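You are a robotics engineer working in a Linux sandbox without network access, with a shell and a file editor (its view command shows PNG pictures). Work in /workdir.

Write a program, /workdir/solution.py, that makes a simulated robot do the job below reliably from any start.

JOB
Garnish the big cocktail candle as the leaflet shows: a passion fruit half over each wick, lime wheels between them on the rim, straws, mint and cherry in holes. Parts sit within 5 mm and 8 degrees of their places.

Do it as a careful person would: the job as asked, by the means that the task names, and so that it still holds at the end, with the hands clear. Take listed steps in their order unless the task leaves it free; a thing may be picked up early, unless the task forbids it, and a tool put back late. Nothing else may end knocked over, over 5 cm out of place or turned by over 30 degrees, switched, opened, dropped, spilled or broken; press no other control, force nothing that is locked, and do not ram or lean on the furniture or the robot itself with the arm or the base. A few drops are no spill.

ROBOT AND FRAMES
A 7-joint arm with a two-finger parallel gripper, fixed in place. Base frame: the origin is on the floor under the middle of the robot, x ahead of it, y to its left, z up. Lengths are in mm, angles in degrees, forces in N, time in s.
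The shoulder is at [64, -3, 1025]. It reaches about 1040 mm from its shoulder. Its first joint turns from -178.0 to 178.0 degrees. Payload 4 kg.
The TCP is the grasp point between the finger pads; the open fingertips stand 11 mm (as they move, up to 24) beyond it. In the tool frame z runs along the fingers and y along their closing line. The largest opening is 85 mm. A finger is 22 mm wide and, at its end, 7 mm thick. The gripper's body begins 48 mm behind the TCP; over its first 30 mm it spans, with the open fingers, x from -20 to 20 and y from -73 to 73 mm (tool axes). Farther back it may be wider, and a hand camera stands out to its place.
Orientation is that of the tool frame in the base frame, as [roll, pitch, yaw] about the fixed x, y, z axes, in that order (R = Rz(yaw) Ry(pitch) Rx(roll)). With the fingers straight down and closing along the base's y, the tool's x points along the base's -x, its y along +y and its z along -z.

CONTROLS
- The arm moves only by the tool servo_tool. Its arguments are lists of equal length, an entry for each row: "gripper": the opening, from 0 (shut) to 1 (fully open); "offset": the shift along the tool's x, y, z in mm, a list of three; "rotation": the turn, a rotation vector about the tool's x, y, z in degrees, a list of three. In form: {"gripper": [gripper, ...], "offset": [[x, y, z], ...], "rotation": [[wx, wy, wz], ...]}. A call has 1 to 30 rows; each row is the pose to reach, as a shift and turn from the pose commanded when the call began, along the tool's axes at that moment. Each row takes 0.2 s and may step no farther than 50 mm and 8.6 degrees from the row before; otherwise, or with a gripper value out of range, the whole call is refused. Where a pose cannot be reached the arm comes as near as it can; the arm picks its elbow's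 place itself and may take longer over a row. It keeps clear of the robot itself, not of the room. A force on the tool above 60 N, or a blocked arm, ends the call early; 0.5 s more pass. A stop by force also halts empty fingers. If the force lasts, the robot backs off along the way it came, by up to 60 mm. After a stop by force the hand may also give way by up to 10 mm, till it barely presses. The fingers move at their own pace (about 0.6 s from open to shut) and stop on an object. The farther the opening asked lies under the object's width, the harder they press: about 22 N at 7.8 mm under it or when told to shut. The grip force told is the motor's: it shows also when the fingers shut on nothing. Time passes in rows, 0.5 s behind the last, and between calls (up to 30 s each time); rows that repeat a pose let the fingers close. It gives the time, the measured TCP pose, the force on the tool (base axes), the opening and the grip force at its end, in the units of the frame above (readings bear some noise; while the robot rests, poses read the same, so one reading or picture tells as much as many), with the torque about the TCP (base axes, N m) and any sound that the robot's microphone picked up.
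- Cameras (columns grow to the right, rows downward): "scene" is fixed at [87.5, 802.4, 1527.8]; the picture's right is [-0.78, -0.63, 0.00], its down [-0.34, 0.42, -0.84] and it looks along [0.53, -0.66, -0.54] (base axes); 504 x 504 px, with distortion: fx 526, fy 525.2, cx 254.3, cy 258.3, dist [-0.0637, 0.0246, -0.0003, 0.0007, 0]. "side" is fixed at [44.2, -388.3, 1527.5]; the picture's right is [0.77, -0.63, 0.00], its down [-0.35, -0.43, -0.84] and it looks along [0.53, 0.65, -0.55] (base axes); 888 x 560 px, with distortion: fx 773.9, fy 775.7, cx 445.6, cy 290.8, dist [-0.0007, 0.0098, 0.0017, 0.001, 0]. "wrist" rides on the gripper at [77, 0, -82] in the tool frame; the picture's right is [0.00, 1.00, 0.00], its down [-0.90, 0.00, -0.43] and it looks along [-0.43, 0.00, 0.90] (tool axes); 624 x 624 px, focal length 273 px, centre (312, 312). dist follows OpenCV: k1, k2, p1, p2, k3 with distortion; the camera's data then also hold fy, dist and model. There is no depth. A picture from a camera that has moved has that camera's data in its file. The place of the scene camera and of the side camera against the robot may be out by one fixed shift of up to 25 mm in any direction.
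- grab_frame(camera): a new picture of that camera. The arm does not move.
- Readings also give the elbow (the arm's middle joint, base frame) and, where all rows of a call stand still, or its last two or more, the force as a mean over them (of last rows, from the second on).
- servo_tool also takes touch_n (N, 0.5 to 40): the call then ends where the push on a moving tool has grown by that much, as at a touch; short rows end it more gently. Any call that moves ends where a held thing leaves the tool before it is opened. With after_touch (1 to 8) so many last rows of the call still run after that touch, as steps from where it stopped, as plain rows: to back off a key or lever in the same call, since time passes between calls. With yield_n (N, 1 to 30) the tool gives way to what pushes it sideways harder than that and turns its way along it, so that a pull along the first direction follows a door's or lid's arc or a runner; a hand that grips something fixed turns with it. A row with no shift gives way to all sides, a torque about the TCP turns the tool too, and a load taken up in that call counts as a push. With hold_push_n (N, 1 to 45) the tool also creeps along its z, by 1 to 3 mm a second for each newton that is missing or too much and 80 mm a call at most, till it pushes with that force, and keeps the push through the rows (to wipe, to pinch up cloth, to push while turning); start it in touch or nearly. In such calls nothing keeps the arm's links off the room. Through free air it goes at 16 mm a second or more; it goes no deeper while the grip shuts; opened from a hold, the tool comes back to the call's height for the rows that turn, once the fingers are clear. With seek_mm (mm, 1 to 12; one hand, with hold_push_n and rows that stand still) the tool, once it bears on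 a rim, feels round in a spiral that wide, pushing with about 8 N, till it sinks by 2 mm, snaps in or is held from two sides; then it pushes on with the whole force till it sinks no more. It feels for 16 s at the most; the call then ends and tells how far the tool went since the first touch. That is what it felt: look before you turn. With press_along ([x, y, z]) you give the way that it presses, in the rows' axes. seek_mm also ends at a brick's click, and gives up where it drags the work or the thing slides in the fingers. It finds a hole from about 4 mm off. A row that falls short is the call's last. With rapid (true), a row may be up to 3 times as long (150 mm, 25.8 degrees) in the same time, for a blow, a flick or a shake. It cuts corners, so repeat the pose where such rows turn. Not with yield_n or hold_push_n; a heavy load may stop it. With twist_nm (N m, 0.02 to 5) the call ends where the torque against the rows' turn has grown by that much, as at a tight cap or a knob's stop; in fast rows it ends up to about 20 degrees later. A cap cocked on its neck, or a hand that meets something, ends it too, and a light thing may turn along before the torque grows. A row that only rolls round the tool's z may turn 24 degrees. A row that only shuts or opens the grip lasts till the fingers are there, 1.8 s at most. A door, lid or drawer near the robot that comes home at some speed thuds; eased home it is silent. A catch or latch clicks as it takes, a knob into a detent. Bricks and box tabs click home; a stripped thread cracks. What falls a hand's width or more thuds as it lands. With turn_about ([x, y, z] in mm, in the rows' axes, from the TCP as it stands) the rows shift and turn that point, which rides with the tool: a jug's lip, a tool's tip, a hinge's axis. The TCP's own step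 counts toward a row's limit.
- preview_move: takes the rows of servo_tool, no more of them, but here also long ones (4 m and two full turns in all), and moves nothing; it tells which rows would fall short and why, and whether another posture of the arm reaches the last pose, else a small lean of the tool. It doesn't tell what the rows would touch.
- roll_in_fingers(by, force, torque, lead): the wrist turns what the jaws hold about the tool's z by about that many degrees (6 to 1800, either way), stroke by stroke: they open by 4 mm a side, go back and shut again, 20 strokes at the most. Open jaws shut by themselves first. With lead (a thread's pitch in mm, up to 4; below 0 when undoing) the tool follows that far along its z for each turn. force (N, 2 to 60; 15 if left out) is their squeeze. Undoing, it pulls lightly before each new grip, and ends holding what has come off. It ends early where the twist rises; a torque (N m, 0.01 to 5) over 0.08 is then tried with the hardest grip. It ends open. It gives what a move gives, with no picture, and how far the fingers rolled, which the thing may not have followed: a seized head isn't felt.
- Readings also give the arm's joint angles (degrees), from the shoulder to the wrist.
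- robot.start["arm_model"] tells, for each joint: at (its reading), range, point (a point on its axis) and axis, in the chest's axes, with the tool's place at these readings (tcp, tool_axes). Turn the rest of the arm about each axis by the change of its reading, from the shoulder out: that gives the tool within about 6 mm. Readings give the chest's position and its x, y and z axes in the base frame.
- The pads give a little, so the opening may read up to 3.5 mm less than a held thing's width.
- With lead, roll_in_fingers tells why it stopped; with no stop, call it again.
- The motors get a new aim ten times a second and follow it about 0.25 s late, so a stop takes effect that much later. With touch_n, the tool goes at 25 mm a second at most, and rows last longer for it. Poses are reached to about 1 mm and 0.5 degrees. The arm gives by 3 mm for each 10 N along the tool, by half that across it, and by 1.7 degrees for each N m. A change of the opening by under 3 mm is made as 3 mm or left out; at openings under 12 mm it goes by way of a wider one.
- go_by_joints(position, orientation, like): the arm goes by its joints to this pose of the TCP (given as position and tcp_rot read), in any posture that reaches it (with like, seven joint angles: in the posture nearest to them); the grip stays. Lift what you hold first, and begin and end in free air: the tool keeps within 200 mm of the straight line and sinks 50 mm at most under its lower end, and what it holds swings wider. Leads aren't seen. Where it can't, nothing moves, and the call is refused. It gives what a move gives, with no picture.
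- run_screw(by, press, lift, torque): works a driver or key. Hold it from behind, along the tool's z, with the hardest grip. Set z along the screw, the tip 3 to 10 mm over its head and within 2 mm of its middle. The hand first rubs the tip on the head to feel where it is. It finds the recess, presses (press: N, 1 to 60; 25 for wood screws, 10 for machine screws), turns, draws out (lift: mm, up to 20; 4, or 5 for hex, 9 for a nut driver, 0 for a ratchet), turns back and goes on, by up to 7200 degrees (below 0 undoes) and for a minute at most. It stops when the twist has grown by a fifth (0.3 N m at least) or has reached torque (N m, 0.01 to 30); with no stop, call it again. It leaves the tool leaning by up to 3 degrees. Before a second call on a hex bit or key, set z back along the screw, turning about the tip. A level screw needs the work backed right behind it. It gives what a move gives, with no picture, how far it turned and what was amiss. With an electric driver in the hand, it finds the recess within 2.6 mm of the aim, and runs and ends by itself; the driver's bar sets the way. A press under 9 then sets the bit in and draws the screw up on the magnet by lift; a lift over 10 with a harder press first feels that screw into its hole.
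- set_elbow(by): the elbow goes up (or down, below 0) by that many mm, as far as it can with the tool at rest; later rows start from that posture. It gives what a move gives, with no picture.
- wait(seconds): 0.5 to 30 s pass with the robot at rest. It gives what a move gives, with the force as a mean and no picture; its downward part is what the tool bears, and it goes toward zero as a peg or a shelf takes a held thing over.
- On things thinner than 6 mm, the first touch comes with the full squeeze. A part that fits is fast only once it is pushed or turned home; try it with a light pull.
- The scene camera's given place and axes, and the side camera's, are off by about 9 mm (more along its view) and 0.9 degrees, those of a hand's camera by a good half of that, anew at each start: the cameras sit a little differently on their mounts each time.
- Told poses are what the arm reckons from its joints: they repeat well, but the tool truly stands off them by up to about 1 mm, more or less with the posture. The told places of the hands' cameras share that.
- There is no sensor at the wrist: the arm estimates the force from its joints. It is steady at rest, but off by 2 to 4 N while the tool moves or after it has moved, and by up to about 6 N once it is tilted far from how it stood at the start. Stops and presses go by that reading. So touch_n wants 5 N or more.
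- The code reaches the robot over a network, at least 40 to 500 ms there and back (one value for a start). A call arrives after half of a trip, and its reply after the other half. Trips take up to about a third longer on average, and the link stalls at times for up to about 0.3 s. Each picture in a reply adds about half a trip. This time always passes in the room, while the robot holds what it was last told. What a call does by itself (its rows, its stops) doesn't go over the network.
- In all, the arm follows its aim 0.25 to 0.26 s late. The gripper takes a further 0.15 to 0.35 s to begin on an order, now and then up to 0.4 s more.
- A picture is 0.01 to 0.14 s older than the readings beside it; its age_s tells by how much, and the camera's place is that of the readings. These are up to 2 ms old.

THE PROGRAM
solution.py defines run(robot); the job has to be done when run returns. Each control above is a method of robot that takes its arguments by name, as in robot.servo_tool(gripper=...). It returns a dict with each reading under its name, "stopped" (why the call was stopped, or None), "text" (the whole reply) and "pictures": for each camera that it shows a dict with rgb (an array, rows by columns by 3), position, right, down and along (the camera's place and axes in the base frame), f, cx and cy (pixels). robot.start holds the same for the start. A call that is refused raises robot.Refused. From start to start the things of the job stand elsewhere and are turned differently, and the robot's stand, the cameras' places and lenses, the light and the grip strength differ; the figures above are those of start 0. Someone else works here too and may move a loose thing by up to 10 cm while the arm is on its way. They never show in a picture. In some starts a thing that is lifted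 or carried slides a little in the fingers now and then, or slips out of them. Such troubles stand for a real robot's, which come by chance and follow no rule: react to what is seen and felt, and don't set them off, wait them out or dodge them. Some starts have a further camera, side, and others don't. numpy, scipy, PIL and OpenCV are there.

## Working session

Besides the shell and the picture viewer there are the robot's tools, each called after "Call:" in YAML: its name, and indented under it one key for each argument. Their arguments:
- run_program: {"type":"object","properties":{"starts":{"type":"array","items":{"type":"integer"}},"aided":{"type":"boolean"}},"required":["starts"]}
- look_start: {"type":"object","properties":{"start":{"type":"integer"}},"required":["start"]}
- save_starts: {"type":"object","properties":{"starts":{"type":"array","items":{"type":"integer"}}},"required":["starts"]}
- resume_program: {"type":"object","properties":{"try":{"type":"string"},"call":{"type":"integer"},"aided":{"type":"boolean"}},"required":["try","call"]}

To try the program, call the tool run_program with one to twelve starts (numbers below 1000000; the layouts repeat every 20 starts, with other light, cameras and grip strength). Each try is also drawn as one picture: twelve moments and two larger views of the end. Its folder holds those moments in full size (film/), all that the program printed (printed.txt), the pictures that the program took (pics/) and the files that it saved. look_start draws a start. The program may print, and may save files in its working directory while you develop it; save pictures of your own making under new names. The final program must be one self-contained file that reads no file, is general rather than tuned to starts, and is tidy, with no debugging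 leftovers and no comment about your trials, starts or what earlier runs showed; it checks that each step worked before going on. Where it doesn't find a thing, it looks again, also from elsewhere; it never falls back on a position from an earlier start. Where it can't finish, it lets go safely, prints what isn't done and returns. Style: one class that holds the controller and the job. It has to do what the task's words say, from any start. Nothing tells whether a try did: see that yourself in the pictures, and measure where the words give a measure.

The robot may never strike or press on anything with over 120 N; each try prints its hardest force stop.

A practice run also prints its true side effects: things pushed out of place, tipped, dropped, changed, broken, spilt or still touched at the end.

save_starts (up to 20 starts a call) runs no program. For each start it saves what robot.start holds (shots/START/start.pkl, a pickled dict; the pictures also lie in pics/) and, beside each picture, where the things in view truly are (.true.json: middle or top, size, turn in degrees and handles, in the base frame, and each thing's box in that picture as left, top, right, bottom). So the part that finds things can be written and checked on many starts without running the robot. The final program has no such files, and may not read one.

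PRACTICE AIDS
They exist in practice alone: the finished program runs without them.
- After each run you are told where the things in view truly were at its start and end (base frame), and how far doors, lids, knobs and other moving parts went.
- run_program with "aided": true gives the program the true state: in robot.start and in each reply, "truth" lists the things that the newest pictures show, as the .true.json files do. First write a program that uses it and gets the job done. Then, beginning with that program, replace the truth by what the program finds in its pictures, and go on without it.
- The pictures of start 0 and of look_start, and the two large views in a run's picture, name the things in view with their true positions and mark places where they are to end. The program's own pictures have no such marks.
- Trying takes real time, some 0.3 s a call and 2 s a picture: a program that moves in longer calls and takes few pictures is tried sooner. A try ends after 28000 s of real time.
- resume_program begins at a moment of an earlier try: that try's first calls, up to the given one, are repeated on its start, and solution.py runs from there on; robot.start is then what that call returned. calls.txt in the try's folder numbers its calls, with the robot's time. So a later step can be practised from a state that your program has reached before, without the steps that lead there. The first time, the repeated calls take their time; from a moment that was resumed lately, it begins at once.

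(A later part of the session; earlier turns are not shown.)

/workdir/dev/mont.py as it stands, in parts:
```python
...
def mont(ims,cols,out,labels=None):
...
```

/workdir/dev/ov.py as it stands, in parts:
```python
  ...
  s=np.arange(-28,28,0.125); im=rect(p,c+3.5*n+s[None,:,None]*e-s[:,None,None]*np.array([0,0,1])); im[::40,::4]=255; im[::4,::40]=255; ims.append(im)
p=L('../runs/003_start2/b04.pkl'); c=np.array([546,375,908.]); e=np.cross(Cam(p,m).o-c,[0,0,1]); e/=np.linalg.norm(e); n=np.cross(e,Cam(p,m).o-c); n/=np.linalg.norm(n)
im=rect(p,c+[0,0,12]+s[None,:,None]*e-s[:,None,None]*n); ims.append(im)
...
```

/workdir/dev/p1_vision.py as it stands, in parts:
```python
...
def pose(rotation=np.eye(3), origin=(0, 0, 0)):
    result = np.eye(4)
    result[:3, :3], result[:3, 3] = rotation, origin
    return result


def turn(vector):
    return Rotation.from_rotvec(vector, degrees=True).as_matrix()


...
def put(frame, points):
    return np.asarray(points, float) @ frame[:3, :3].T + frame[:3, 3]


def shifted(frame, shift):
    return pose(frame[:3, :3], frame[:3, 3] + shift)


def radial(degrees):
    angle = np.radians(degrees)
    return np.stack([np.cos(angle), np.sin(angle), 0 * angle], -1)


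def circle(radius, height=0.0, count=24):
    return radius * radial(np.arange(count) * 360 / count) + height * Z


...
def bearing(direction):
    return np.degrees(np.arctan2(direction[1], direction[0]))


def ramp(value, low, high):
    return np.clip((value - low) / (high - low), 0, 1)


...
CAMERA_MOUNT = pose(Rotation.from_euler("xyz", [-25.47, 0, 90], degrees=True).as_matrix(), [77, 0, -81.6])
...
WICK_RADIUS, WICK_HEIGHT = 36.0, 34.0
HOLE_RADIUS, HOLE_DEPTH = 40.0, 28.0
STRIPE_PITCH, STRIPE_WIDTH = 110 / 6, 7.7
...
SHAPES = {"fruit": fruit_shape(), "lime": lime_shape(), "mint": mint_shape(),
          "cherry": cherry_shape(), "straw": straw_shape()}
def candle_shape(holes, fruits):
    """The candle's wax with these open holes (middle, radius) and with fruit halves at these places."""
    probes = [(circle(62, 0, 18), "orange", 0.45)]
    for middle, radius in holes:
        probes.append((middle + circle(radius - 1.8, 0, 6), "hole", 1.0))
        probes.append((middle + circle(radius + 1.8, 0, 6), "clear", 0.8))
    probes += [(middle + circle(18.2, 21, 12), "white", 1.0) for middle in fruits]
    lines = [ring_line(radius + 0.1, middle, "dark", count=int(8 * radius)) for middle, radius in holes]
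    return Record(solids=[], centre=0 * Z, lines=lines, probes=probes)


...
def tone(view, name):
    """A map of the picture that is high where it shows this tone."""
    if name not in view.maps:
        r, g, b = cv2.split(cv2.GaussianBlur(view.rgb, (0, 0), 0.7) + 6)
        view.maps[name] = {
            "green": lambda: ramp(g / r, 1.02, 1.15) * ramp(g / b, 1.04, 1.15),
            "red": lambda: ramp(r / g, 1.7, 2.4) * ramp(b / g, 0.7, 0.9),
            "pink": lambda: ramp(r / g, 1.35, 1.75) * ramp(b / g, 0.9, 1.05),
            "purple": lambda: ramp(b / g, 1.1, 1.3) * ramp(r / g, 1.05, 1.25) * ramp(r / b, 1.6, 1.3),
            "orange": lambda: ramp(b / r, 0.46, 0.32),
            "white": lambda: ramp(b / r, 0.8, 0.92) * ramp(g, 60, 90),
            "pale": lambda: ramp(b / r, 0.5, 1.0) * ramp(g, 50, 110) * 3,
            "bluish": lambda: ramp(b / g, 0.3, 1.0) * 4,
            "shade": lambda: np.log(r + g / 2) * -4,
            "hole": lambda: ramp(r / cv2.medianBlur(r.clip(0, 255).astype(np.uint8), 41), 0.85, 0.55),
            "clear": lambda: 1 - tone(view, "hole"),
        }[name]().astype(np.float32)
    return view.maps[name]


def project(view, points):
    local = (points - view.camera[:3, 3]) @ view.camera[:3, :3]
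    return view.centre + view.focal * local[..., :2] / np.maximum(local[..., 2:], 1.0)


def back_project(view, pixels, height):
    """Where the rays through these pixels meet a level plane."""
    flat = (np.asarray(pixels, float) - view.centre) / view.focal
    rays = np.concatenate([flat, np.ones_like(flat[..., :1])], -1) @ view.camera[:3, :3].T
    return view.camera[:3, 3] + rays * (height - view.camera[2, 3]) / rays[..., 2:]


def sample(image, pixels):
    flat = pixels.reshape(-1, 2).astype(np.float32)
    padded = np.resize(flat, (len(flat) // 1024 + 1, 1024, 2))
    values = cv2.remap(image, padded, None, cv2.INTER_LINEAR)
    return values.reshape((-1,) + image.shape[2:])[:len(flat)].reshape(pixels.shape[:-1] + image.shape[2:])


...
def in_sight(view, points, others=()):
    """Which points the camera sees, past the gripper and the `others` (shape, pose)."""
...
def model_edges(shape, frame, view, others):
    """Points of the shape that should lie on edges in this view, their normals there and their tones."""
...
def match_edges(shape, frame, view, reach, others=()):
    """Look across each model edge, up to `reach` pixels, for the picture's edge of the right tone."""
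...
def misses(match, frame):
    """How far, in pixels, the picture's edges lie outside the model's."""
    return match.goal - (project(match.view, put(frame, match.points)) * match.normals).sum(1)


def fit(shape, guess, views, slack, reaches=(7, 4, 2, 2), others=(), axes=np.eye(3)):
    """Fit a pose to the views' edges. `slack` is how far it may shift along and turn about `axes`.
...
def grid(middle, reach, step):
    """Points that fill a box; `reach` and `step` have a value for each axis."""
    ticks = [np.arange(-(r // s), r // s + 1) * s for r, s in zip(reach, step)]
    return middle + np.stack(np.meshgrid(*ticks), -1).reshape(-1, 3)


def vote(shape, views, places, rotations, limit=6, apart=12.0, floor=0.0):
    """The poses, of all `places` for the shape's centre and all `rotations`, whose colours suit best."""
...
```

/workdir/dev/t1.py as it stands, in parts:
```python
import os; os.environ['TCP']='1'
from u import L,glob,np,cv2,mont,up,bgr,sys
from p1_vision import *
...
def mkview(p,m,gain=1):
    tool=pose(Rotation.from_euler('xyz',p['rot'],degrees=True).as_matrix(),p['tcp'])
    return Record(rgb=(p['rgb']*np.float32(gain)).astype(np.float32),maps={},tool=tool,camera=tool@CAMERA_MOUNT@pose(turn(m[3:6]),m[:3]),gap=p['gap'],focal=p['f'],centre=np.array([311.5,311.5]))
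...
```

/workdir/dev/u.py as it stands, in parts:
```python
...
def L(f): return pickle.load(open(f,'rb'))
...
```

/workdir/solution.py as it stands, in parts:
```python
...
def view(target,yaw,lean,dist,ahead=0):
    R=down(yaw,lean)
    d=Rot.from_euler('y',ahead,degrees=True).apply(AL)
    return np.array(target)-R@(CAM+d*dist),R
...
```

View /workdir/dev/a.png

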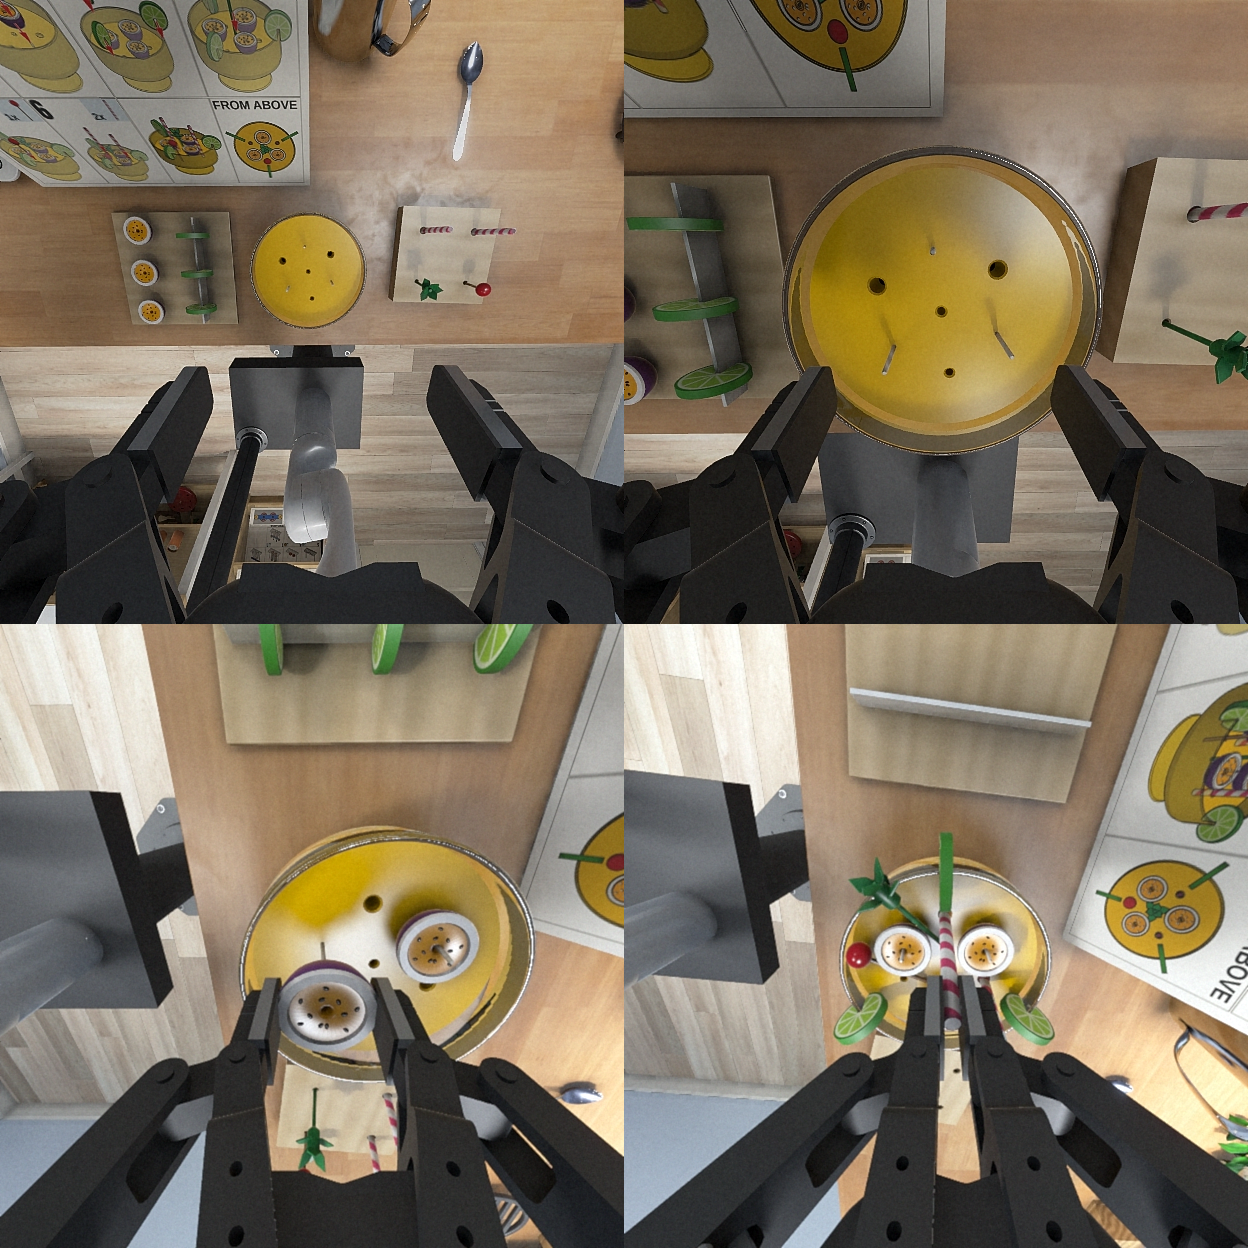

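```bash
cd /workdir/dev; cat > t2.py <<'E'
from t1 import *
HOLES=[(0*Z,3),(40*radial(0),3),(40*radial(120),5),(40*radial(240),5)]
def spots(view,name,height,radius,step=2):
    size=2*int(radius*view.focal/(view.camera[2,3]-height))+1
    near=cv2.dilate(tone(view,name),np.ones((size,size),np.uint8))[::step,::step]
    pixels=np.argwhere(near>0.6)[:,::-1]*step
    return back_project(view,pixels,height)
WAX=Record(centre=0*Z,probes=[(np.vstack([circle(r,0,r//3) for r in (25,45,60,70)]),'orange',1.0),(circle(100,0,24),'plain',1.0)])
def grey(p):
    g=np.median(p['rgb'][590:620,280:340].reshape(-1,3),axis=0); g=p['rgb'][590:620,280:340].reshape(-1,3).mean(0); return g.mean()/g
def find_candle(view,shape,level,depth):
    view.maps['plain']=1-tone(view,'orange')
    c=vote(WAX,[view],spots(view,'orange',level,30,4),[np.eye(3)],limit=1)[0]
    g=vote(shape,[view],grid(c.pose[:3,3],(16,16,depth),(2,2,6)),[turn(a*Z) for a in range(0,360,3)],limit=1,floor=0.2)[0]
    f=fit(shape,g.pose,[view],[3,3,depth/2+0.5,0.5,0.5,4],(5,3,2))
    return c,g,f
def calibrate(views,shape,frames,free_f=False):
    mount=CAMERA_MOUNT; candle=frames[0]; f0=views[0].focal
    x=np.zeros(11); 
    def apply(x):
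        for v in views: v.camera=v.tool@CAMERA_MOUNT@pose(turn(x[3:6]),x[:3]); v.focal=f0*(1+x[10]/100)
        return shifted(frames0,x[6:9])@pose(turn(x[9]*Z))
    frames0=pose(turn(bearing(frames[0][:3,0])*Z),[*frames[0][:2,3],978])
    for it in range(3):
        ms=[match_edges(shape,T,v,2) for T,v in zip(frames,views)]
        def err(x):
            T=apply(x); return np.concatenate([misses(m,T)*m.weight*0.5 for m in ms]+[x/[6,6,6,1,1,1,30,30,5,5,1 if free_f else 1e-3]*0.3])
        r=least_squares(err,x,loss='soft_l1',f_scale=0.3); x=r.x; T=apply(x); frames=[T]*len(views)
    return x,T,[misses(m,T)[m.weight>0.25] for m in ms],ms
if __name__=='__main__':
  for d in '003_start2 006_start1 006_start6 006_start11 006_start25 006_start47'.split():
    P=[L(f) for f in sorted(glob.glob('../runs/%s/c??.pkl'%d))]; gain=np.mean([grey(p) for p in P],0)
    t=[t for t in P[0]['truth'] if t['name'].startswith('big')][0]
    V=[mkview(p,np.zeros(6),gain) for p in P]; sh=candle_shape(HOLES,[]); fr=[]; t0=time.time(); log=[]
    for v in V:
        c,g,f=find_candle(v,sh,978,12); fr.append(f.pose); log.append([c.score,np.linalg.norm(c.pose[:2,3]-f.pose[:2,3]),g.score,f.score,(bearing(f.pose[:3,0])-t['yaw']+90+180)%360-180])
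    print(d,gain,(time.time()-t0)/len(V)); print(np.array(log).T)
    for ff in (0,1):
        for v in V: v.camera=v.tool@CAMERA_MOUNT; v.focal=273.2
        x,T,res,ms=calibrate(V,sh,fr,ff)
        print(x[:6],x[10],T[:3,3]-t['centre']-[0,0,22],(bearing(T[:3,0])-t['yaw']+90+180)%360-180,'res',np.array([r.mean() for r in res]),np.concatenate(res).std())
        if not ff: pickle.dump((x[:6],T,gain),open('../runs/%s/cal2.pk'%d,'wb'))
E
sed -i 's/^from u import L,glob,np,cv2,mont,up,bgr,sys/from u import L,glob,np,cv2,mont,up,bgr,sys,pickle/' t1.py; python t2.py
```

```text
Traceback (most recent call last):
  File "/workdir/dev/t2.py", line 36, in <module>
    c,g,f=find_candle(v,sh,978,12); fr.append(f.pose); log.append([c.score,np.linalg.norm(c.pose[:2,3]-f.pose[:2,3]),g.score,f.score,(bearing(f.pose[:3,0])-t['yaw']+90+180)%360-180])
          ~~~~~~~~~~~^^^^^^^^^^^^^
  File "/workdir/dev/t2.py", line 14, in find_candle
    g=vote(shape,[view],grid(c.pose[:3,3],(16,16,depth),(2,2,6)),[turn(a*Z) for a in range(0,360,3)],limit=1,floor=0.2)[0]
      ~~~~~~~~~~~~~~~~~~~~~~~~~~~~~~~~~~~~~~~~~~~~~~~~~~~~~~~~~~~~~~~~~~~~~~~~~~~~~~~~~~~~~~~~~~~~~~~~~~~~~~~~~~~~~~~~~^^^
IndexError: list index out of range
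```

```bash
cd /workdir/dev; cat > t0.py <<'E'
from t2 import *
ims=[]
for f in ['003_start2/c00','003_start2/c03','006_start1/c00','006_start47/c00','006_start25/o0','006_start11/o0']:
    p=L('../runs/%s.pkl'%f); v=mkview(p,np.zeros(6),grey(p)); v.maps['plain']=1-tone(v,'orange')
    t=[t for t in p['truth'] if t['name'].startswith('big')][0]
    print(f,[(c.pose[:2,3]-t['centre'][:2],round(c.score,2)) for c in vote(WAX,[v],spots(v,'orange',978,30,4),[np.eye(3)],limit=2,apart=60)])
    ims+=[cv2.resize(i,(400,400),interpolation=cv2.INTER_AREA) for i in (bgr(p),(np.dstack([tone(v,'hole'),tone(v,'orange'),0*tone(v,'orange')])*255).astype(np.uint8))]
mont(ims,4,'a.png')
E
python t0.py
```

```text
003_start2/c00 [(array([135.51,  88.47]), np.float64(0.28)), (array([155.58,  23.8 ]), np.float64(0.21))]
003_start2/c03 [(array([ 2.89, -2.59]), np.float64(0.23)), (array([-93.34, -45.35]), np.float64(0.16))]
006_start1/c00 [(array([-3.12, -0.28]), np.float64(0.63)), (array([ 5.14, 64.03]), np.float64(0.39))]
006_start47/c00 [(array([-0.03,  4.03]), np.float64(0.69)), (array([ 4.16, 64.56]), np.float64(0.4))]
006_start25/o0 [(array([-2.72, 11.91]), np.float64(0.99)), (array([  6.05, -49.37]), np.float64(0.37))]
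006_start11/o0 [(array([-1.42,  6.63]), np.float64(0.99)), (array([-54.17, -21.98]), np.float64(0.38))]
```

View /workdir/dev/a.png

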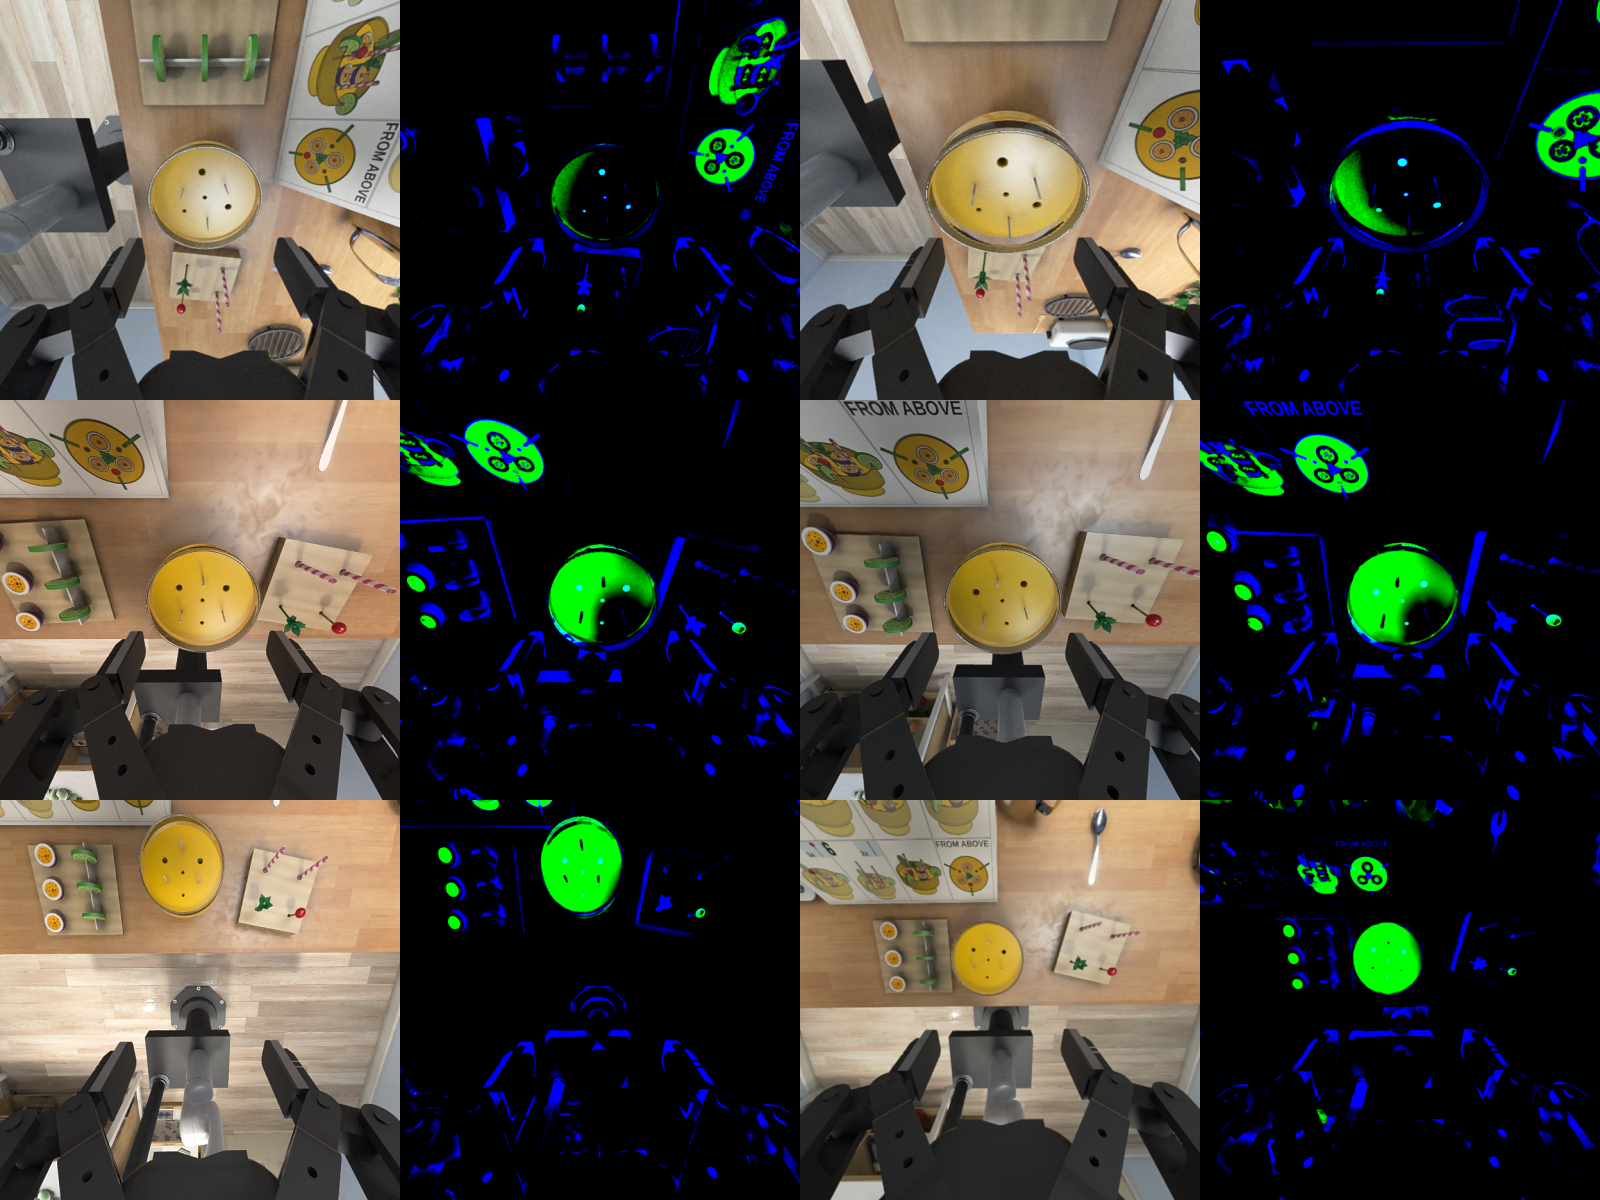

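```bash
cd /workdir/dev; python - <<'E'
s=open('p1_vision.py').read()
s=s.replace('''            "white": lambda''','''            "yellow": lambda: ramp((g - b) / (abs(r - b) + 1), 0.55, 0.66) * ramp(b / g, 0.82, 0.7) * ramp(r / g, 0.95, 1.05),
            "plain": lambda: 1 - tone(view, "yellow"),
            "white": lambda''')
s=s.replace('probes = [(circle(62, 0, 18), "orange", 0.45)]','probes = [(circle(62, 0, 18), "yellow", 0.45)]')
open('p1_vision.py','w').write(s)
E
sed -i "s/'orange'/'yellow'/g; /view.maps\['plain'\]/d" t2.py; sed -i "s/'orange'/'yellow'/g; s/; v.maps\['plain'\]=1-tone(v,'yellow')//; s/(400,400)/(300,300)/" t0.py; python t0.py; python t2.py
```

```text
003_start2/c00 [(array([ -4.51, -10.31]), np.float64(0.55)), (array([-72.96, -10.37]), np.float64(0.32))]
003_start2/c03 [(array([  6.4 , -31.33]), np.float64(0.58)), (array([-58.39, -35.88]), np.float64(0.41))]
006_start1/c00 [(array([-11.76, -11.99]), np.float64(0.99)), (array([29.18, 32.55]), np.float64(0.44))]
006_start47/c00 [(array([-8.58, -7.49]), np.float64(0.99)), (array([39.4 , 28.68]), np.float64(0.42))]
006_start25/o0 [(array([1.68, 6.68]), np.float64(1.0)), (array([-53.15, -18.43]), np.float64(0.39))]
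006_start11/o0 [(array([-1.44,  0.84]), np.float64(0.99)), (array([15.51, 63.47]), np.float64(0.36))]
003_start2 [0.97 1.   1.03] 0.4648294846216838
[[  0.54   0.77   0.84   0.64   0.87   1.     0.87   0.99   1.     0.97   0.86   1.  ]
 [ 15.41  15.4    6.44   7.74  16.38  18.1    8.38  17.55  16.12   9.78  12.32  12.28]
 [  0.87   0.94   0.76   0.12   0.95   0.73   0.95   1.     0.87   0.98   0.83   0.89]
 [  1.     0.98   0.78   0.52   0.95   0.84   0.91   0.84   0.63   0.59   0.58   0.8 ]
 [  0.36   0.41   0.34 -59.97   0.36   0.15   0.36   0.5    0.72   0.41   0.49   0.8 ]]
[-5.78 -2.72  3.49 -0.49 -0.21 -0.07] -6.993706780093567e-06 [-0.36 -0.08  0.59] 0.3855348848812241 res [-0.21  0.1  -0.45  0.06  0.12 -0.05 -0.11  0.01 -0.44 -0.57 -0.65 -0.71] 0.7177014348588245
[-5.71 -2.75  6.52 -0.51 -0.24 -0.06] -1.698570771211812 [-0.35 -0.08  0.62] 0.38163334082827305 res [-0.19  0.09 -0.47  0.05  0.11 -0.06 -0.11 -0.03 -0.47 -0.52 -0.6  -0.69] 0.7185777323404846
006_start1 [0.9  1.02 1.1 ] 0.4259783267974854
[[ 0.97  0.98  0.91  0.93  0.9 ]
 [ 4.49  7.33 14.26 12.01  9.61]
 [ 0.94  0.96  0.93  0.88  0.97]
 [ 0.93  0.66  0.88  0.81  0.84]
 [ 0.64  0.41  0.68  0.54  0.45]]
[-4.87  0.72 -4.68 -0.12  0.21 -1.06] -5.566826931914242e-07 [-0.2   0.32  0.3 ] 1.7849895420111181 res [-0.38 -0.45 -0.02  0.13 -0.09] 0.731068081720845
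[-4.87  0.73 -4.3  -0.12  0.21 -1.01] -0.22694334944560474 [-0.19  0.32  0.32] 1.7315600916498681 res [-0.38 -0.46 -0.01  0.13 -0.09] 0.7285739180428015
006_start6 [0.95 1.   1.05] 0.45504183769226075
[[ 0.98  0.92  0.9   0.79  0.84]
 [13.4  19.74 13.11 19.21  3.52]
 [ 0.85  0.35  0.88  0.49  0.62]
 [ 0.95  0.67  0.88  0.78  0.84]
 [ 0.85  0.77  0.69  0.66  0.75]]
[-3.15  0.78  9.05 -0.54 -0.01 -0.65] 1.2149175397805176e-06 [-0.77 -0.36  1.35] 1.4476033197591391 res [-0.3  -0.26  0.09  0.27 -0.09] 0.7334861593576758
[-3.14  0.8   8.39 -0.53 -0.02 -0.66] 0.3948536047992483 [-0.77 -0.35  1.37] 1.4418916353470763 res [-0.3  -0.25  0.07  0.28 -0.07] 0.7368825079438697
006_start11 [0.94 0.99 1.07] 0.4132092475891113
[[ 0.99  1.    0.95  0.9   0.89]
 [ 4.16  8.19  7.4  11.65  7.65]
 [ 0.86  0.79  0.8   0.73  0.7 ]
 [ 0.88  0.46  0.79  0.94  0.73]
 [ 1.01  0.45  0.9   0.75  0.65]]
[-0.62  2.62 -5.53  0.37 -0.04  0.19] -2.133214952905681e-06 [0.24 0.12 0.73] 0.6237693834290212 res [-0.57 -0.69 -0.58  0.04 -0.45] 0.6747736196626062
[-0.56  2.61 -3.58  0.38 -0.06  0.25] -1.1099478011875068 [0.26 0.13 0.74] 0.5610579033799468 res [-0.55 -0.67 -0.55  0.04 -0.45] 0.6662822818141736
006_start25 [0.94 1.01 1.06] 0.4337146759033203
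[[ 1.    0.96  0.96  0.93  0.9 ]
 [10.13 13.37 13.3   7.88  7.75]
 [ 0.9   0.98  0.99  1.    0.92]
 [ 0.93  0.68  0.88  0.91  0.8 ]
 [ 0.54  0.51  0.66  0.65  1.02]]
[-0.92 -5.65  0.24 -0.41  0.73 -3.11] -2.7519553856561557e-06 [-0.33  1.06  0.13] 3.869693297960339 res [-0.5  -0.6  -0.11  0.35 -0.3 ] 0.7166218774335122
[-0.79 -6.03  4.32 -0.52  0.71 -3.23] -2.14271180286376 [-0.34  1.14  0.16] 3.9709278890378528 res [-0.46 -0.61 -0.07  0.39 -0.31] 0.7167628923239482
006_start47 [1. 1. 1.] 0.4498434543609619
[[ 0.99  0.97  0.93  0.9   0.88]
 [ 9.31 13.81  7.65 14.62  8.03]
 [ 0.79  0.9   0.86  0.77  0.84]
 [ 0.91  0.73  0.86  0.9   0.73]
 [ 0.33  0.68  0.57  0.27  1.1 ]]
[-1.32  1.46  1.04  0.33 -0.17 -1.42] 1.5362177920250023e-06 [-0.54 -0.61 -0.23] 2.05477066499688 res [-0.53 -0.54 -0.04  0.21 -0.17] 0.7414533334614334
[-1.34  1.45 -0.07  0.33 -0.17 -1.29] 0.6907860034751775 [-0.53 -0.59 -0.3 ] 1.9174807854448943 res [-0.54 -0.52 -0.01  0.21 -0.2 ] 0.7446135249440108
```

View /workdir/dev/a.png

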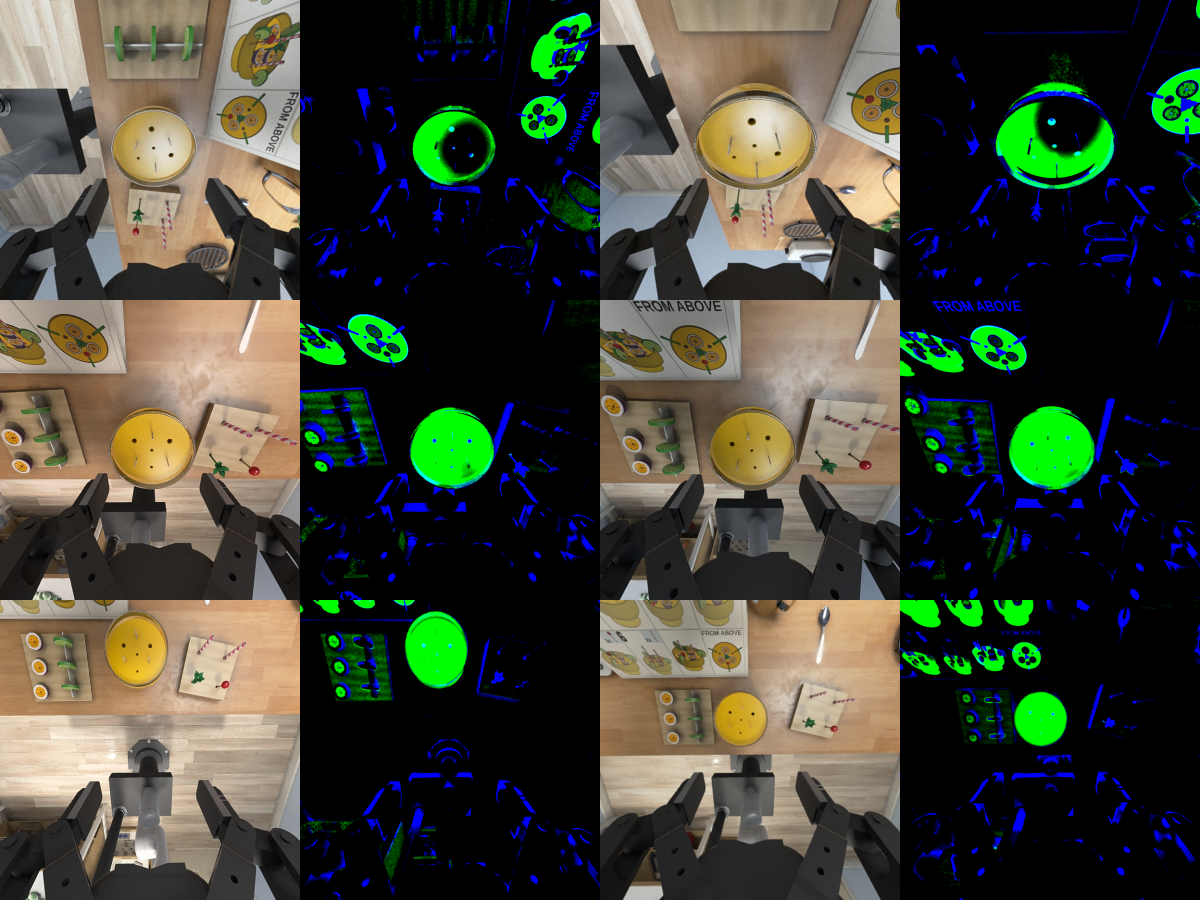

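```bash
cd /workdir/dev; cat > t0.py <<'E'
from t2 import *
ims=[]
for d,n in [('003_start2','c03'),('003_start2','c09'),('006_start6','c01'),('006_start11','c01'),('006_start47','c03')]:
    m,T,g=L('../runs/%s/cal2.pk'%d); v=mkview(L('../runs/%s/%s.pkl'%(d,n)),m,g)
    for h in HOLES:
        sh=candle_shape([h],[]); mt=match_edges(sh,T,v,2); u=project(v,put(T,mt.points)); q=u+mt.normals*misses(mt,T)[:,None]
        c=u.mean(0).astype(int)-13; k=8
        im=cv2.resize(v.rgb[c[1]:c[1]+27,c[0]:c[0]+27,::-1].clip(0,255).astype(np.uint8),None,fx=k,fy=k,interpolation=0)
        for a in u: cv2.circle(im,tuple(np.round((a-c+0.5)*k-0.5).astype(int).tolist()),1,(255,255,0),-1)
        for a in q: cv2.circle(im,tuple(np.round((a-c+0.5)*k-0.5).astype(int).tolist()),1,(0,0,255),-1)
        ims.append(im)
mont(ims,4,'a.png')
E
python t0.py
```

```text
(no output)
```

View /workdir/dev/a.png

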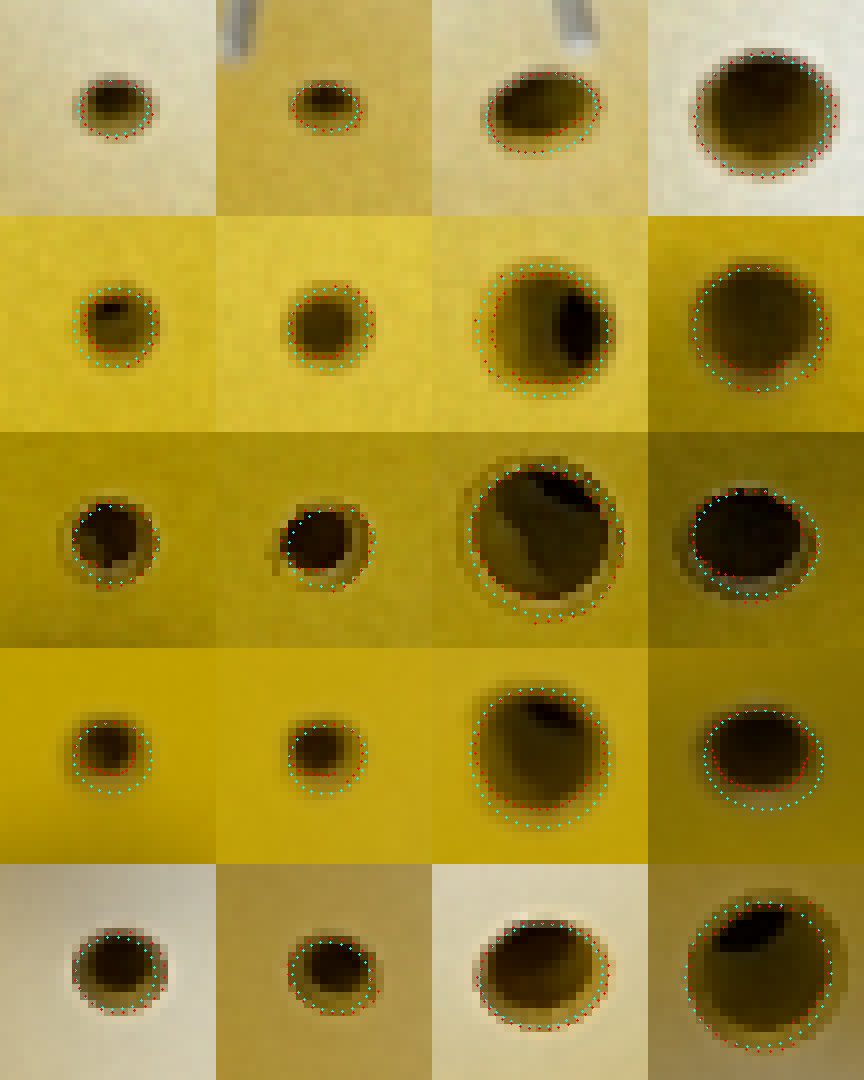

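```bash
cd /workdir/dev; cat > t0.py <<'E'
from t2 import *
D=circle(1,0,48)
for d in ['006_start6','003_start2','006_start47']:
  m,T,g=L('../runs/%s/cal2.pk'%d); V=[mkview(L(f),m,g) for f in sorted(glob.glob('../runs/%s/c??.pkl'%d))][1:]
  for hs in (HOLES[:2],HOLES[2:]):
    items=[]
    for v in V:
        I=np.log(v.rgb[...,:2].mean(2)+10)
        for h,r in hs: items.append((v,I,put(T,h),r))
    off=grid(np.zeros(3),(1,1,0),(0.15,0.15,1))
    def sc(ro,z,it):
        v,I,c,r=it; f=lambda rr: sample(I,project(v,c+off[:,None]+rr*D+z*Z))
        return (f(ro+0.25)-f(ro-0.25)).clip(-0.02,0.15).mean(1)
    r=hs[0][1]; ros=np.arange(r,r+1.1,0.1); ris=np.arange(r-1.2,r,0.1); zs=np.arange(0,-2.6,-0.5)
    A=np.array([[sc(ro,0,it) for it in items] for ro in ros]); B=np.array([[[sc(ri,z,it) for it in items] for ri in ris] for z in zs])
    best=sorted(((A[i]+B[k,j]).max(1).mean(),ros[i],ris[j],zs[k]) for i in range(len(ros)) for j in range(len(ris)) for k in range(len(zs)) if ros[i]-ris[j]>0.65)[::-1]
    print(d,r,np.array(best[:4]).round(3).tolist())
E
python t0.py
```

```text
006_start6 3 [[0.288, 3.7, 2.5, -1.0], [0.288, 3.7, 2.5, -1.5], [0.288, 3.7, 2.4, -1.0], [0.288, 3.7, 2.4, -1.5]]
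006_start6 5 [[0.289, 5.7, 4.4, -1.0], [0.289, 5.7, 4.4, -1.5], [0.289, 5.7, 4.3, -1.0], [0.289, 5.7, 4.5, -1.0]]
003_start2 3 [[0.293, 3.0, 2.2, -1.0], [0.293, 3.0, 2.3, -1.0], [0.293, 3.0, 2.1, -1.0], [0.293, 3.0, 2.2, -0.5]]
003_start2 5 [[0.286, 5.0, 4.3, -0.5], [0.286, 5.0, 4.3, 0.0], [0.286, 5.0, 4.2, 0.0], [0.286, 5.0, 4.2, -0.5]]
006_start47 3 [[0.287, 3.0, 2.3, -1.0], [0.286, 3.0, 2.2, -0.5], [0.286, 3.0, 2.2, 0.0], [0.286, 3.0, 2.3, -0.5]]
006_start47 5 [[0.28, 5.4, 4.4, -2.0], [0.28, 5.4, 4.3, -2.0], [0.279, 5.4, 4.3, -1.5], [0.279, 5.4, 4.4, -2.5]]
```

```bash
cd /workdir/dev; cat > t0.py <<'E'
from t2 import *
D=circle(1,0,48); off=grid(np.zeros(3),(1.8,1.8,0),(0.1,0.1,1))
def centre(v,c,r,mode,I):
    f=lambda rr,z: sample(I,project(v,c+off[:,None]+rr*D+z*Z))
    def g(rr,z,cap,w=0.3): return (f(rr+w,z)-f(rr-w,z)).clip(-0.02,cap).mean(1)
    if mode=='in': s=g(r-0.55,-1.2,0.5)
    if mode=='out': s=g(r+0.7,0,0.12)
    if mode=='both': s=g(r-0.55,-1.2,0.4)+2*g(r+0.7,0,0.15)
    if mode=='mid': s=g(r,-0.6,0.5,0.9)
    if mode=='mid2': s=g(r,-0.6,1.0,0.9)
    if mode=='mid3': s=g(r+0.3,-0.3,0.3,0.8)
    w=np.exp((s-s.max())/(0.01*s.max())); return c+w@off/w.sum()
res={}
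for d in '003_start2 006_start1 006_start6 006_start11 006_start25 006_start47'.split():
  m,T,g=L('../runs/%s/cal2.pk'%d); V=[mkview(L(f),m,g) for f in sorted(glob.glob('../runs/%s/c??.pkl'%d))]
  t=[t for t in L('../runs/%s/c00.pkl'%d)['truth'] if t['name'].startswith('big')][0]
  for mode in 'in out both mid mid2 mid3'.split():
    for v in V: v.camera=v.tool@CAMERA_MOUNT@pose(turn(m[3:]),m[:3])
    U=np.array([[project(v,centre(v,put(T,h),r,mode,np.log(v.rgb[...,:2].mean(2)+10))) for h,r in HOLES] for v in V])
    T0=pose(turn((t['yaw']-90)*Z),np.array(t['centre'])+[0,0,22]); H=np.array([h for h,r in HOLES])
    def err(x):
        for v in V: v.camera=v.tool@CAMERA_MOUNT@pose(turn(x[3:6]),x[:3])
        W=put(shifted(T0,x[6:9])@pose(turn(x[9]*Z)),H)
        return np.r_[(np.array([project(v,W) for v in V])-U).ravel(),x[5]*0.3]
    r=least_squares(err,np.zeros(10)); print(d,mode.ljust(5),'%.2f'%r.fun.std(),r.x)
E
python t0.py
```

```text
003_start2 in    0.27 [-5.74 -1.34  3.34 -0.04 -0.21  0.35 -0.21 -0.06  0.22 -0.02]
003_start2 out   0.22 [-5.9  -2.04  3.31 -0.27 -0.17  0.23 -0.3  -0.06  0.31  0.09]
003_start2 both  0.20 [-5.93 -1.58  3.26 -0.12 -0.16  0.24 -0.24 -0.06  0.13  0.09]
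003_start2 mid   0.30 [-5.82 -1.47  3.18 -0.12 -0.18  0.16 -0.32 -0.13 -0.09  0.08]
003_start2 mid2  0.29 [-5.81 -1.32  3.49 -0.05 -0.18  0.29 -0.29 -0.04  0.22  0.02]
003_start2 mid3  0.34 [-5.77 -1.75  3.4  -0.2  -0.2   0.14 -0.36 -0.15  0.03  0.09]
006_start1 in    0.15 [-4.64  1.57 -3.94  0.27  0.16  0.13  0.37  0.45 -0.83  0.36]
006_start1 out   0.22 [-4.6   1.56 -3.58  0.3   0.13  0.71  0.3   0.49 -0.71 -0.17]
006_start1 both  0.16 [-4.59  1.56 -3.82  0.28  0.14  0.3   0.35  0.47 -0.74  0.18]
006_start1 mid   0.25 [-4.69  1.9  -3.66  0.39  0.15  0.59  0.23  0.45 -1.41 -0.11]
006_start1 mid2  0.19 [-4.63  1.94 -3.72  0.4   0.14  0.46  0.3   0.46 -1.5   0.01]
006_start1 mid3  0.30 [-4.59  1.88 -3.45  0.36  0.13  0.45  0.07  0.4  -1.14 -0.02]
006_start6 in    0.10 [-2.7   1.27 10.63 -0.13 -0.15  0.28 -0.17 -0.13 -0.55  0.34]
006_start6 out   0.12 [-2.67  1.65 10.69  0.03 -0.17  0.46 -0.15 -0.12 -0.52  0.16]
006_start6 both  0.10 [-2.68  1.46 10.7  -0.05 -0.16  0.37 -0.17 -0.13 -0.51  0.25]
006_start6 mid   0.24 [-2.94  1.64 10.78  0.01 -0.09  0.49 -0.29 -0.16 -1.11  0.12]
006_start6 mid2  0.15 [-2.82  1.5  10.68 -0.06 -0.11  0.32 -0.24 -0.15 -1.23  0.29]
006_start6 mid3  0.39 [-2.93  1.92 10.27 -0.01 -0.07  0.54 -0.43 -0.32  0.36  0.09]
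006_start11 in    0.27 [ 0.14  4.35 -5.38  0.94 -0.18  0.04  0.43  0.05  0.31  0.78]
006_start11 out   0.16 [-0.13  3.38 -5.21  0.62 -0.14  0.48  0.39  0.1   0.3   0.33]
006_start11 both  0.12 [-0.11  3.98 -5.31  0.83 -0.13  0.34  0.46  0.1   0.07  0.46]
006_start11 mid   0.22 [-0.12  4.08 -5.45  0.82 -0.13  0.67  0.32 -0.   -0.17  0.06]
006_start11 mid2  0.21 [-0.17  4.13 -4.91  0.89 -0.12  0.3   0.37  0.09  0.04  0.51]
006_start11 mid3  0.27 [-0.28  4.04 -5.48  0.78 -0.09  0.54  0.29 -0.05  0.16  0.19]
006_start25 in    0.13 [-0.42 -4.2   0.32  0.01  0.65 -0.    0.19  0.22 -0.08  0.69]
006_start25 out   0.14 [-0.12 -4.27  0.09 -0.01  0.54  0.13  0.2   0.18  0.26  0.58]
006_start25 both  0.13 [-0.31 -4.33  0.31 -0.02  0.61 -0.02  0.17  0.25  0.02  0.7 ]
006_start25 mid   0.25 [-0.51 -4.47  0.38 -0.1   0.67 -0.07 -0.02  0.15 -0.18  0.8 ]
006_start25 mid2  0.16 [-0.28 -4.02  0.32  0.06  0.6  -0.21  0.09  0.26 -0.45  0.87]
006_start25 mid3  0.33 [-0.65 -4.59  0.59 -0.11  0.7  -0.32 -0.08  0.2  -0.34  1.01]
006_start47 in    0.13 [-0.88  2.88  1.43  0.84 -0.29  0.34 -0.11 -0.32 -0.72 -0.01]
006_start47 out   0.16 [-0.76  2.56  1.59  0.76 -0.36  0.53 -0.21 -0.29 -0.56 -0.14]
006_start47 both  0.14 [-0.77  2.7   1.42  0.78 -0.34  0.5  -0.16 -0.3  -0.55 -0.15]
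006_start47 mid   0.19 [-1.01  2.74  1.34  0.77 -0.28  0.53 -0.28 -0.38 -0.98 -0.16]
006_start47 mid2  0.16 [-0.9   2.97  1.63  0.88 -0.3   0.38 -0.19 -0.34 -1.34 -0.01]
006_start47 mid3  0.30 [-1.11  2.75  1.36  0.75 -0.25  0.31 -0.36 -0.47 -0.64  0.07]
```

```bash
cd /workdir/dev; python - <<'E'
s=open('p1_vision.py').read()
s=s.replace('''            "hole": lambda''','''            "light": lambda: np.log(view.rgb[..., :2].mean(2) + 10),
            "hole": lambda''')
s+='''

def hole_centre(view, guess, bore, others=(), reach=4.0):
    """The middle of a chamfered hole in the wax, near `guess`; None if it doesn't show there."""
    spokes = circle(1, count=36)
    spokes = spokes[in_sight(view, guess + (bore + CHAMFER) * spokes, others)]
    if len(spokes) < 22:
        return None
    for step in (0.4, 0.1):
        middles = grid(guess, (reach, reach, 0), (step, step, 1))
        merit = 0
        for radius, depth, most, weight in ((bore, CHAMFER, 0.4, 1), (bore + CHAMFER, 0, 0.15, 2)):
            inside, outside = (sample(tone(view, "light"), project(view, middles[:, None] + r * spokes - depth * Z))
                               for r in (radius - 0.3, radius + 0.3))
            merit = merit + weight * (outside - inside).clip(-0.02, most).mean(1)
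        guess, reach = middles[merit.argmax()], 0.6
    return guess if merit.max() > 0.25 else None
'''
s=s.replace("HOLE_RADIUS, HOLE_DEPTH = 40.0, 28.0","HOLE_RADIUS, HOLE_DEPTH, CHAMFER = 40.0, 28.0, 1.25")
open('p1_vision.py','w').write(s)
E
cat > t3.py <<'E'
from t2 import *
for d in '003_start2 006_start1 006_start6 006_start11 006_start25 006_start47'.split():
    m,T,g=L('../runs/%s/cal2.pk'%d); V=[mkview(L(f),m,g) for f in sorted(glob.glob('../runs/%s/c??.pkl'%d))]
    t=[t for t in L('../runs/%s/c00.pkl'%d)['truth'] if t['name'].startswith('big')][0]
    U=np.array([[project(v,hole_centre(v,put(T,h),r-0.55)) for h,r in HOLES] for v in V])
    T0=pose(turn((t['yaw']-90)*Z),np.array(t['centre'])+[0,0,22]); H=np.array([h for h,r in HOLES])
    def err(x):
        for v in V: v.camera=v.tool@CAMERA_MOUNT@pose(turn(x[3:6]),x[:3])
        W=put(shifted(T0,x[6:9])@pose(turn(x[9]*Z)),H)
        return np.r_[(np.array([project(v,W) for v in V])-U).ravel(),x[5]*0.3]
    r=least_squares(err,np.zeros(10)); x=r.x; print(d,'%.2f'%r.fun.std(),r.x)
    pickle.dump((x[:6],shifted(T0,x[6:9])@pose(turn(x[9]*Z)),g),open('../runs/%s/cal2.pk'%d,'wb'))
E
python t3.py
cat > t0.py <<'E'
from t2 import *
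m,T,g=L('../runs/003_start2/cal2.pk'); ims=[]; sh=SHAPES['fruit']
def over(v,sh,P,k=6,r=45):
    pts,n,tn=model_edges(sh,P,v,()); u=project(v,put(P,pts)); c=((u.min(0)+u.max(0))/2).astype(int).clip(r,624-r)-r
    im=up(v.rgb[c[1]:c[1]+2*r,c[0]:c[0]+2*r,::-1].clip(0,255).astype(np.uint8),k)
    for q in u[::2]: cv2.circle(im,tuple(np.round((q-c+0.5)*k-0.5).astype(int).tolist()),1,(255,255,0),-1)
    return im
if __name__=='__main__':
  for f in ['003_start2/b01','003_start2/b02','003_start2/b04','004_start2/p0_0','004_start2/p0_1','004_start2/p1_1']:
    p=L('../runs/%s.pkl'%f); v=mkview(p,m,g); ts=[t for t in p['truth'] if t['name'].startswith('pass')]
    t=min(ts,key=lambda t:np.linalg.norm(t['centre']-v.camera[:3,3])); print(t)
    ims.append(over(v,sh,pose(origin=[*t['centre'][:2],908]),3.6,70))
  mont(ims,3,'a.png')
E
cp t0.py t4.py; python t4.py
```

```text
003_start2 0.22 [-5.96 -1.59  3.31 -0.12 -0.15  0.32 -0.23 -0.06  0.08  0.02]
006_start1 0.20 [-4.72  1.44 -4.09  0.22  0.19  0.28  0.32  0.44 -0.44  0.22]
006_start6 0.16 [-2.66  1.44 10.69 -0.08 -0.16  0.41 -0.18 -0.15 -0.31  0.21]
006_start11 0.15 [-0.08  3.91 -5.22  0.82 -0.14  0.51  0.45  0.11  0.01  0.29]
006_start25 0.15 [-0.37 -4.42  0.36 -0.05  0.63  0.02  0.15  0.24  0.11  0.65]
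006_start47 0.16 [-0.85  2.66  1.52  0.77 -0.31  0.54 -0.18 -0.3  -0.61 -0.19]
{'name': 'passion fruit half', 'centre': [480.0, 375.0, 919.0], 'size': [43.0, 41.0, 21.0], 'yaw': -90.0, 'tilt': 0, 'foot_top_z': [908.0, 929.0]}
{'name': 'passion fruit half', 'centre': [480.0, 375.0, 919.0], 'size': [43.0, 41.0, 21.0], 'yaw': -90.0, 'tilt': 0, 'foot_top_z': [908.0, 929.0]}
{'name': 'passion fruit half', 'centre': [414.0, 375.0, 919.0], 'size': [43.0, 41.0, 21.0], 'yaw': -90.0, 'tilt': 0, 'foot_top_z': [908.0, 929.0]}
{'name': 'passion fruit half', 'centre': [414.0, 375.0, 919.0], 'size': [43.0, 41.0, 21.0], 'yaw': -90.0, 'tilt': 0, 'foot_top_z': [908.0, 929.0]}
{'name': 'passion fruit half', 'centre': [414.0, 375.0, 919.0], 'size': [43.0, 41.0, 21.0], 'yaw': -90.0, 'tilt': 0, 'foot_top_z': [908.0, 929.0]}
{'name': 'passion fruit half', 'centre': [480.0, 375.0, 919.0], 'size': [43.0, 41.0, 21.0], 'yaw': -90.0, 'tilt': 0, 'foot_top_z': [908.0, 929.0]}
```

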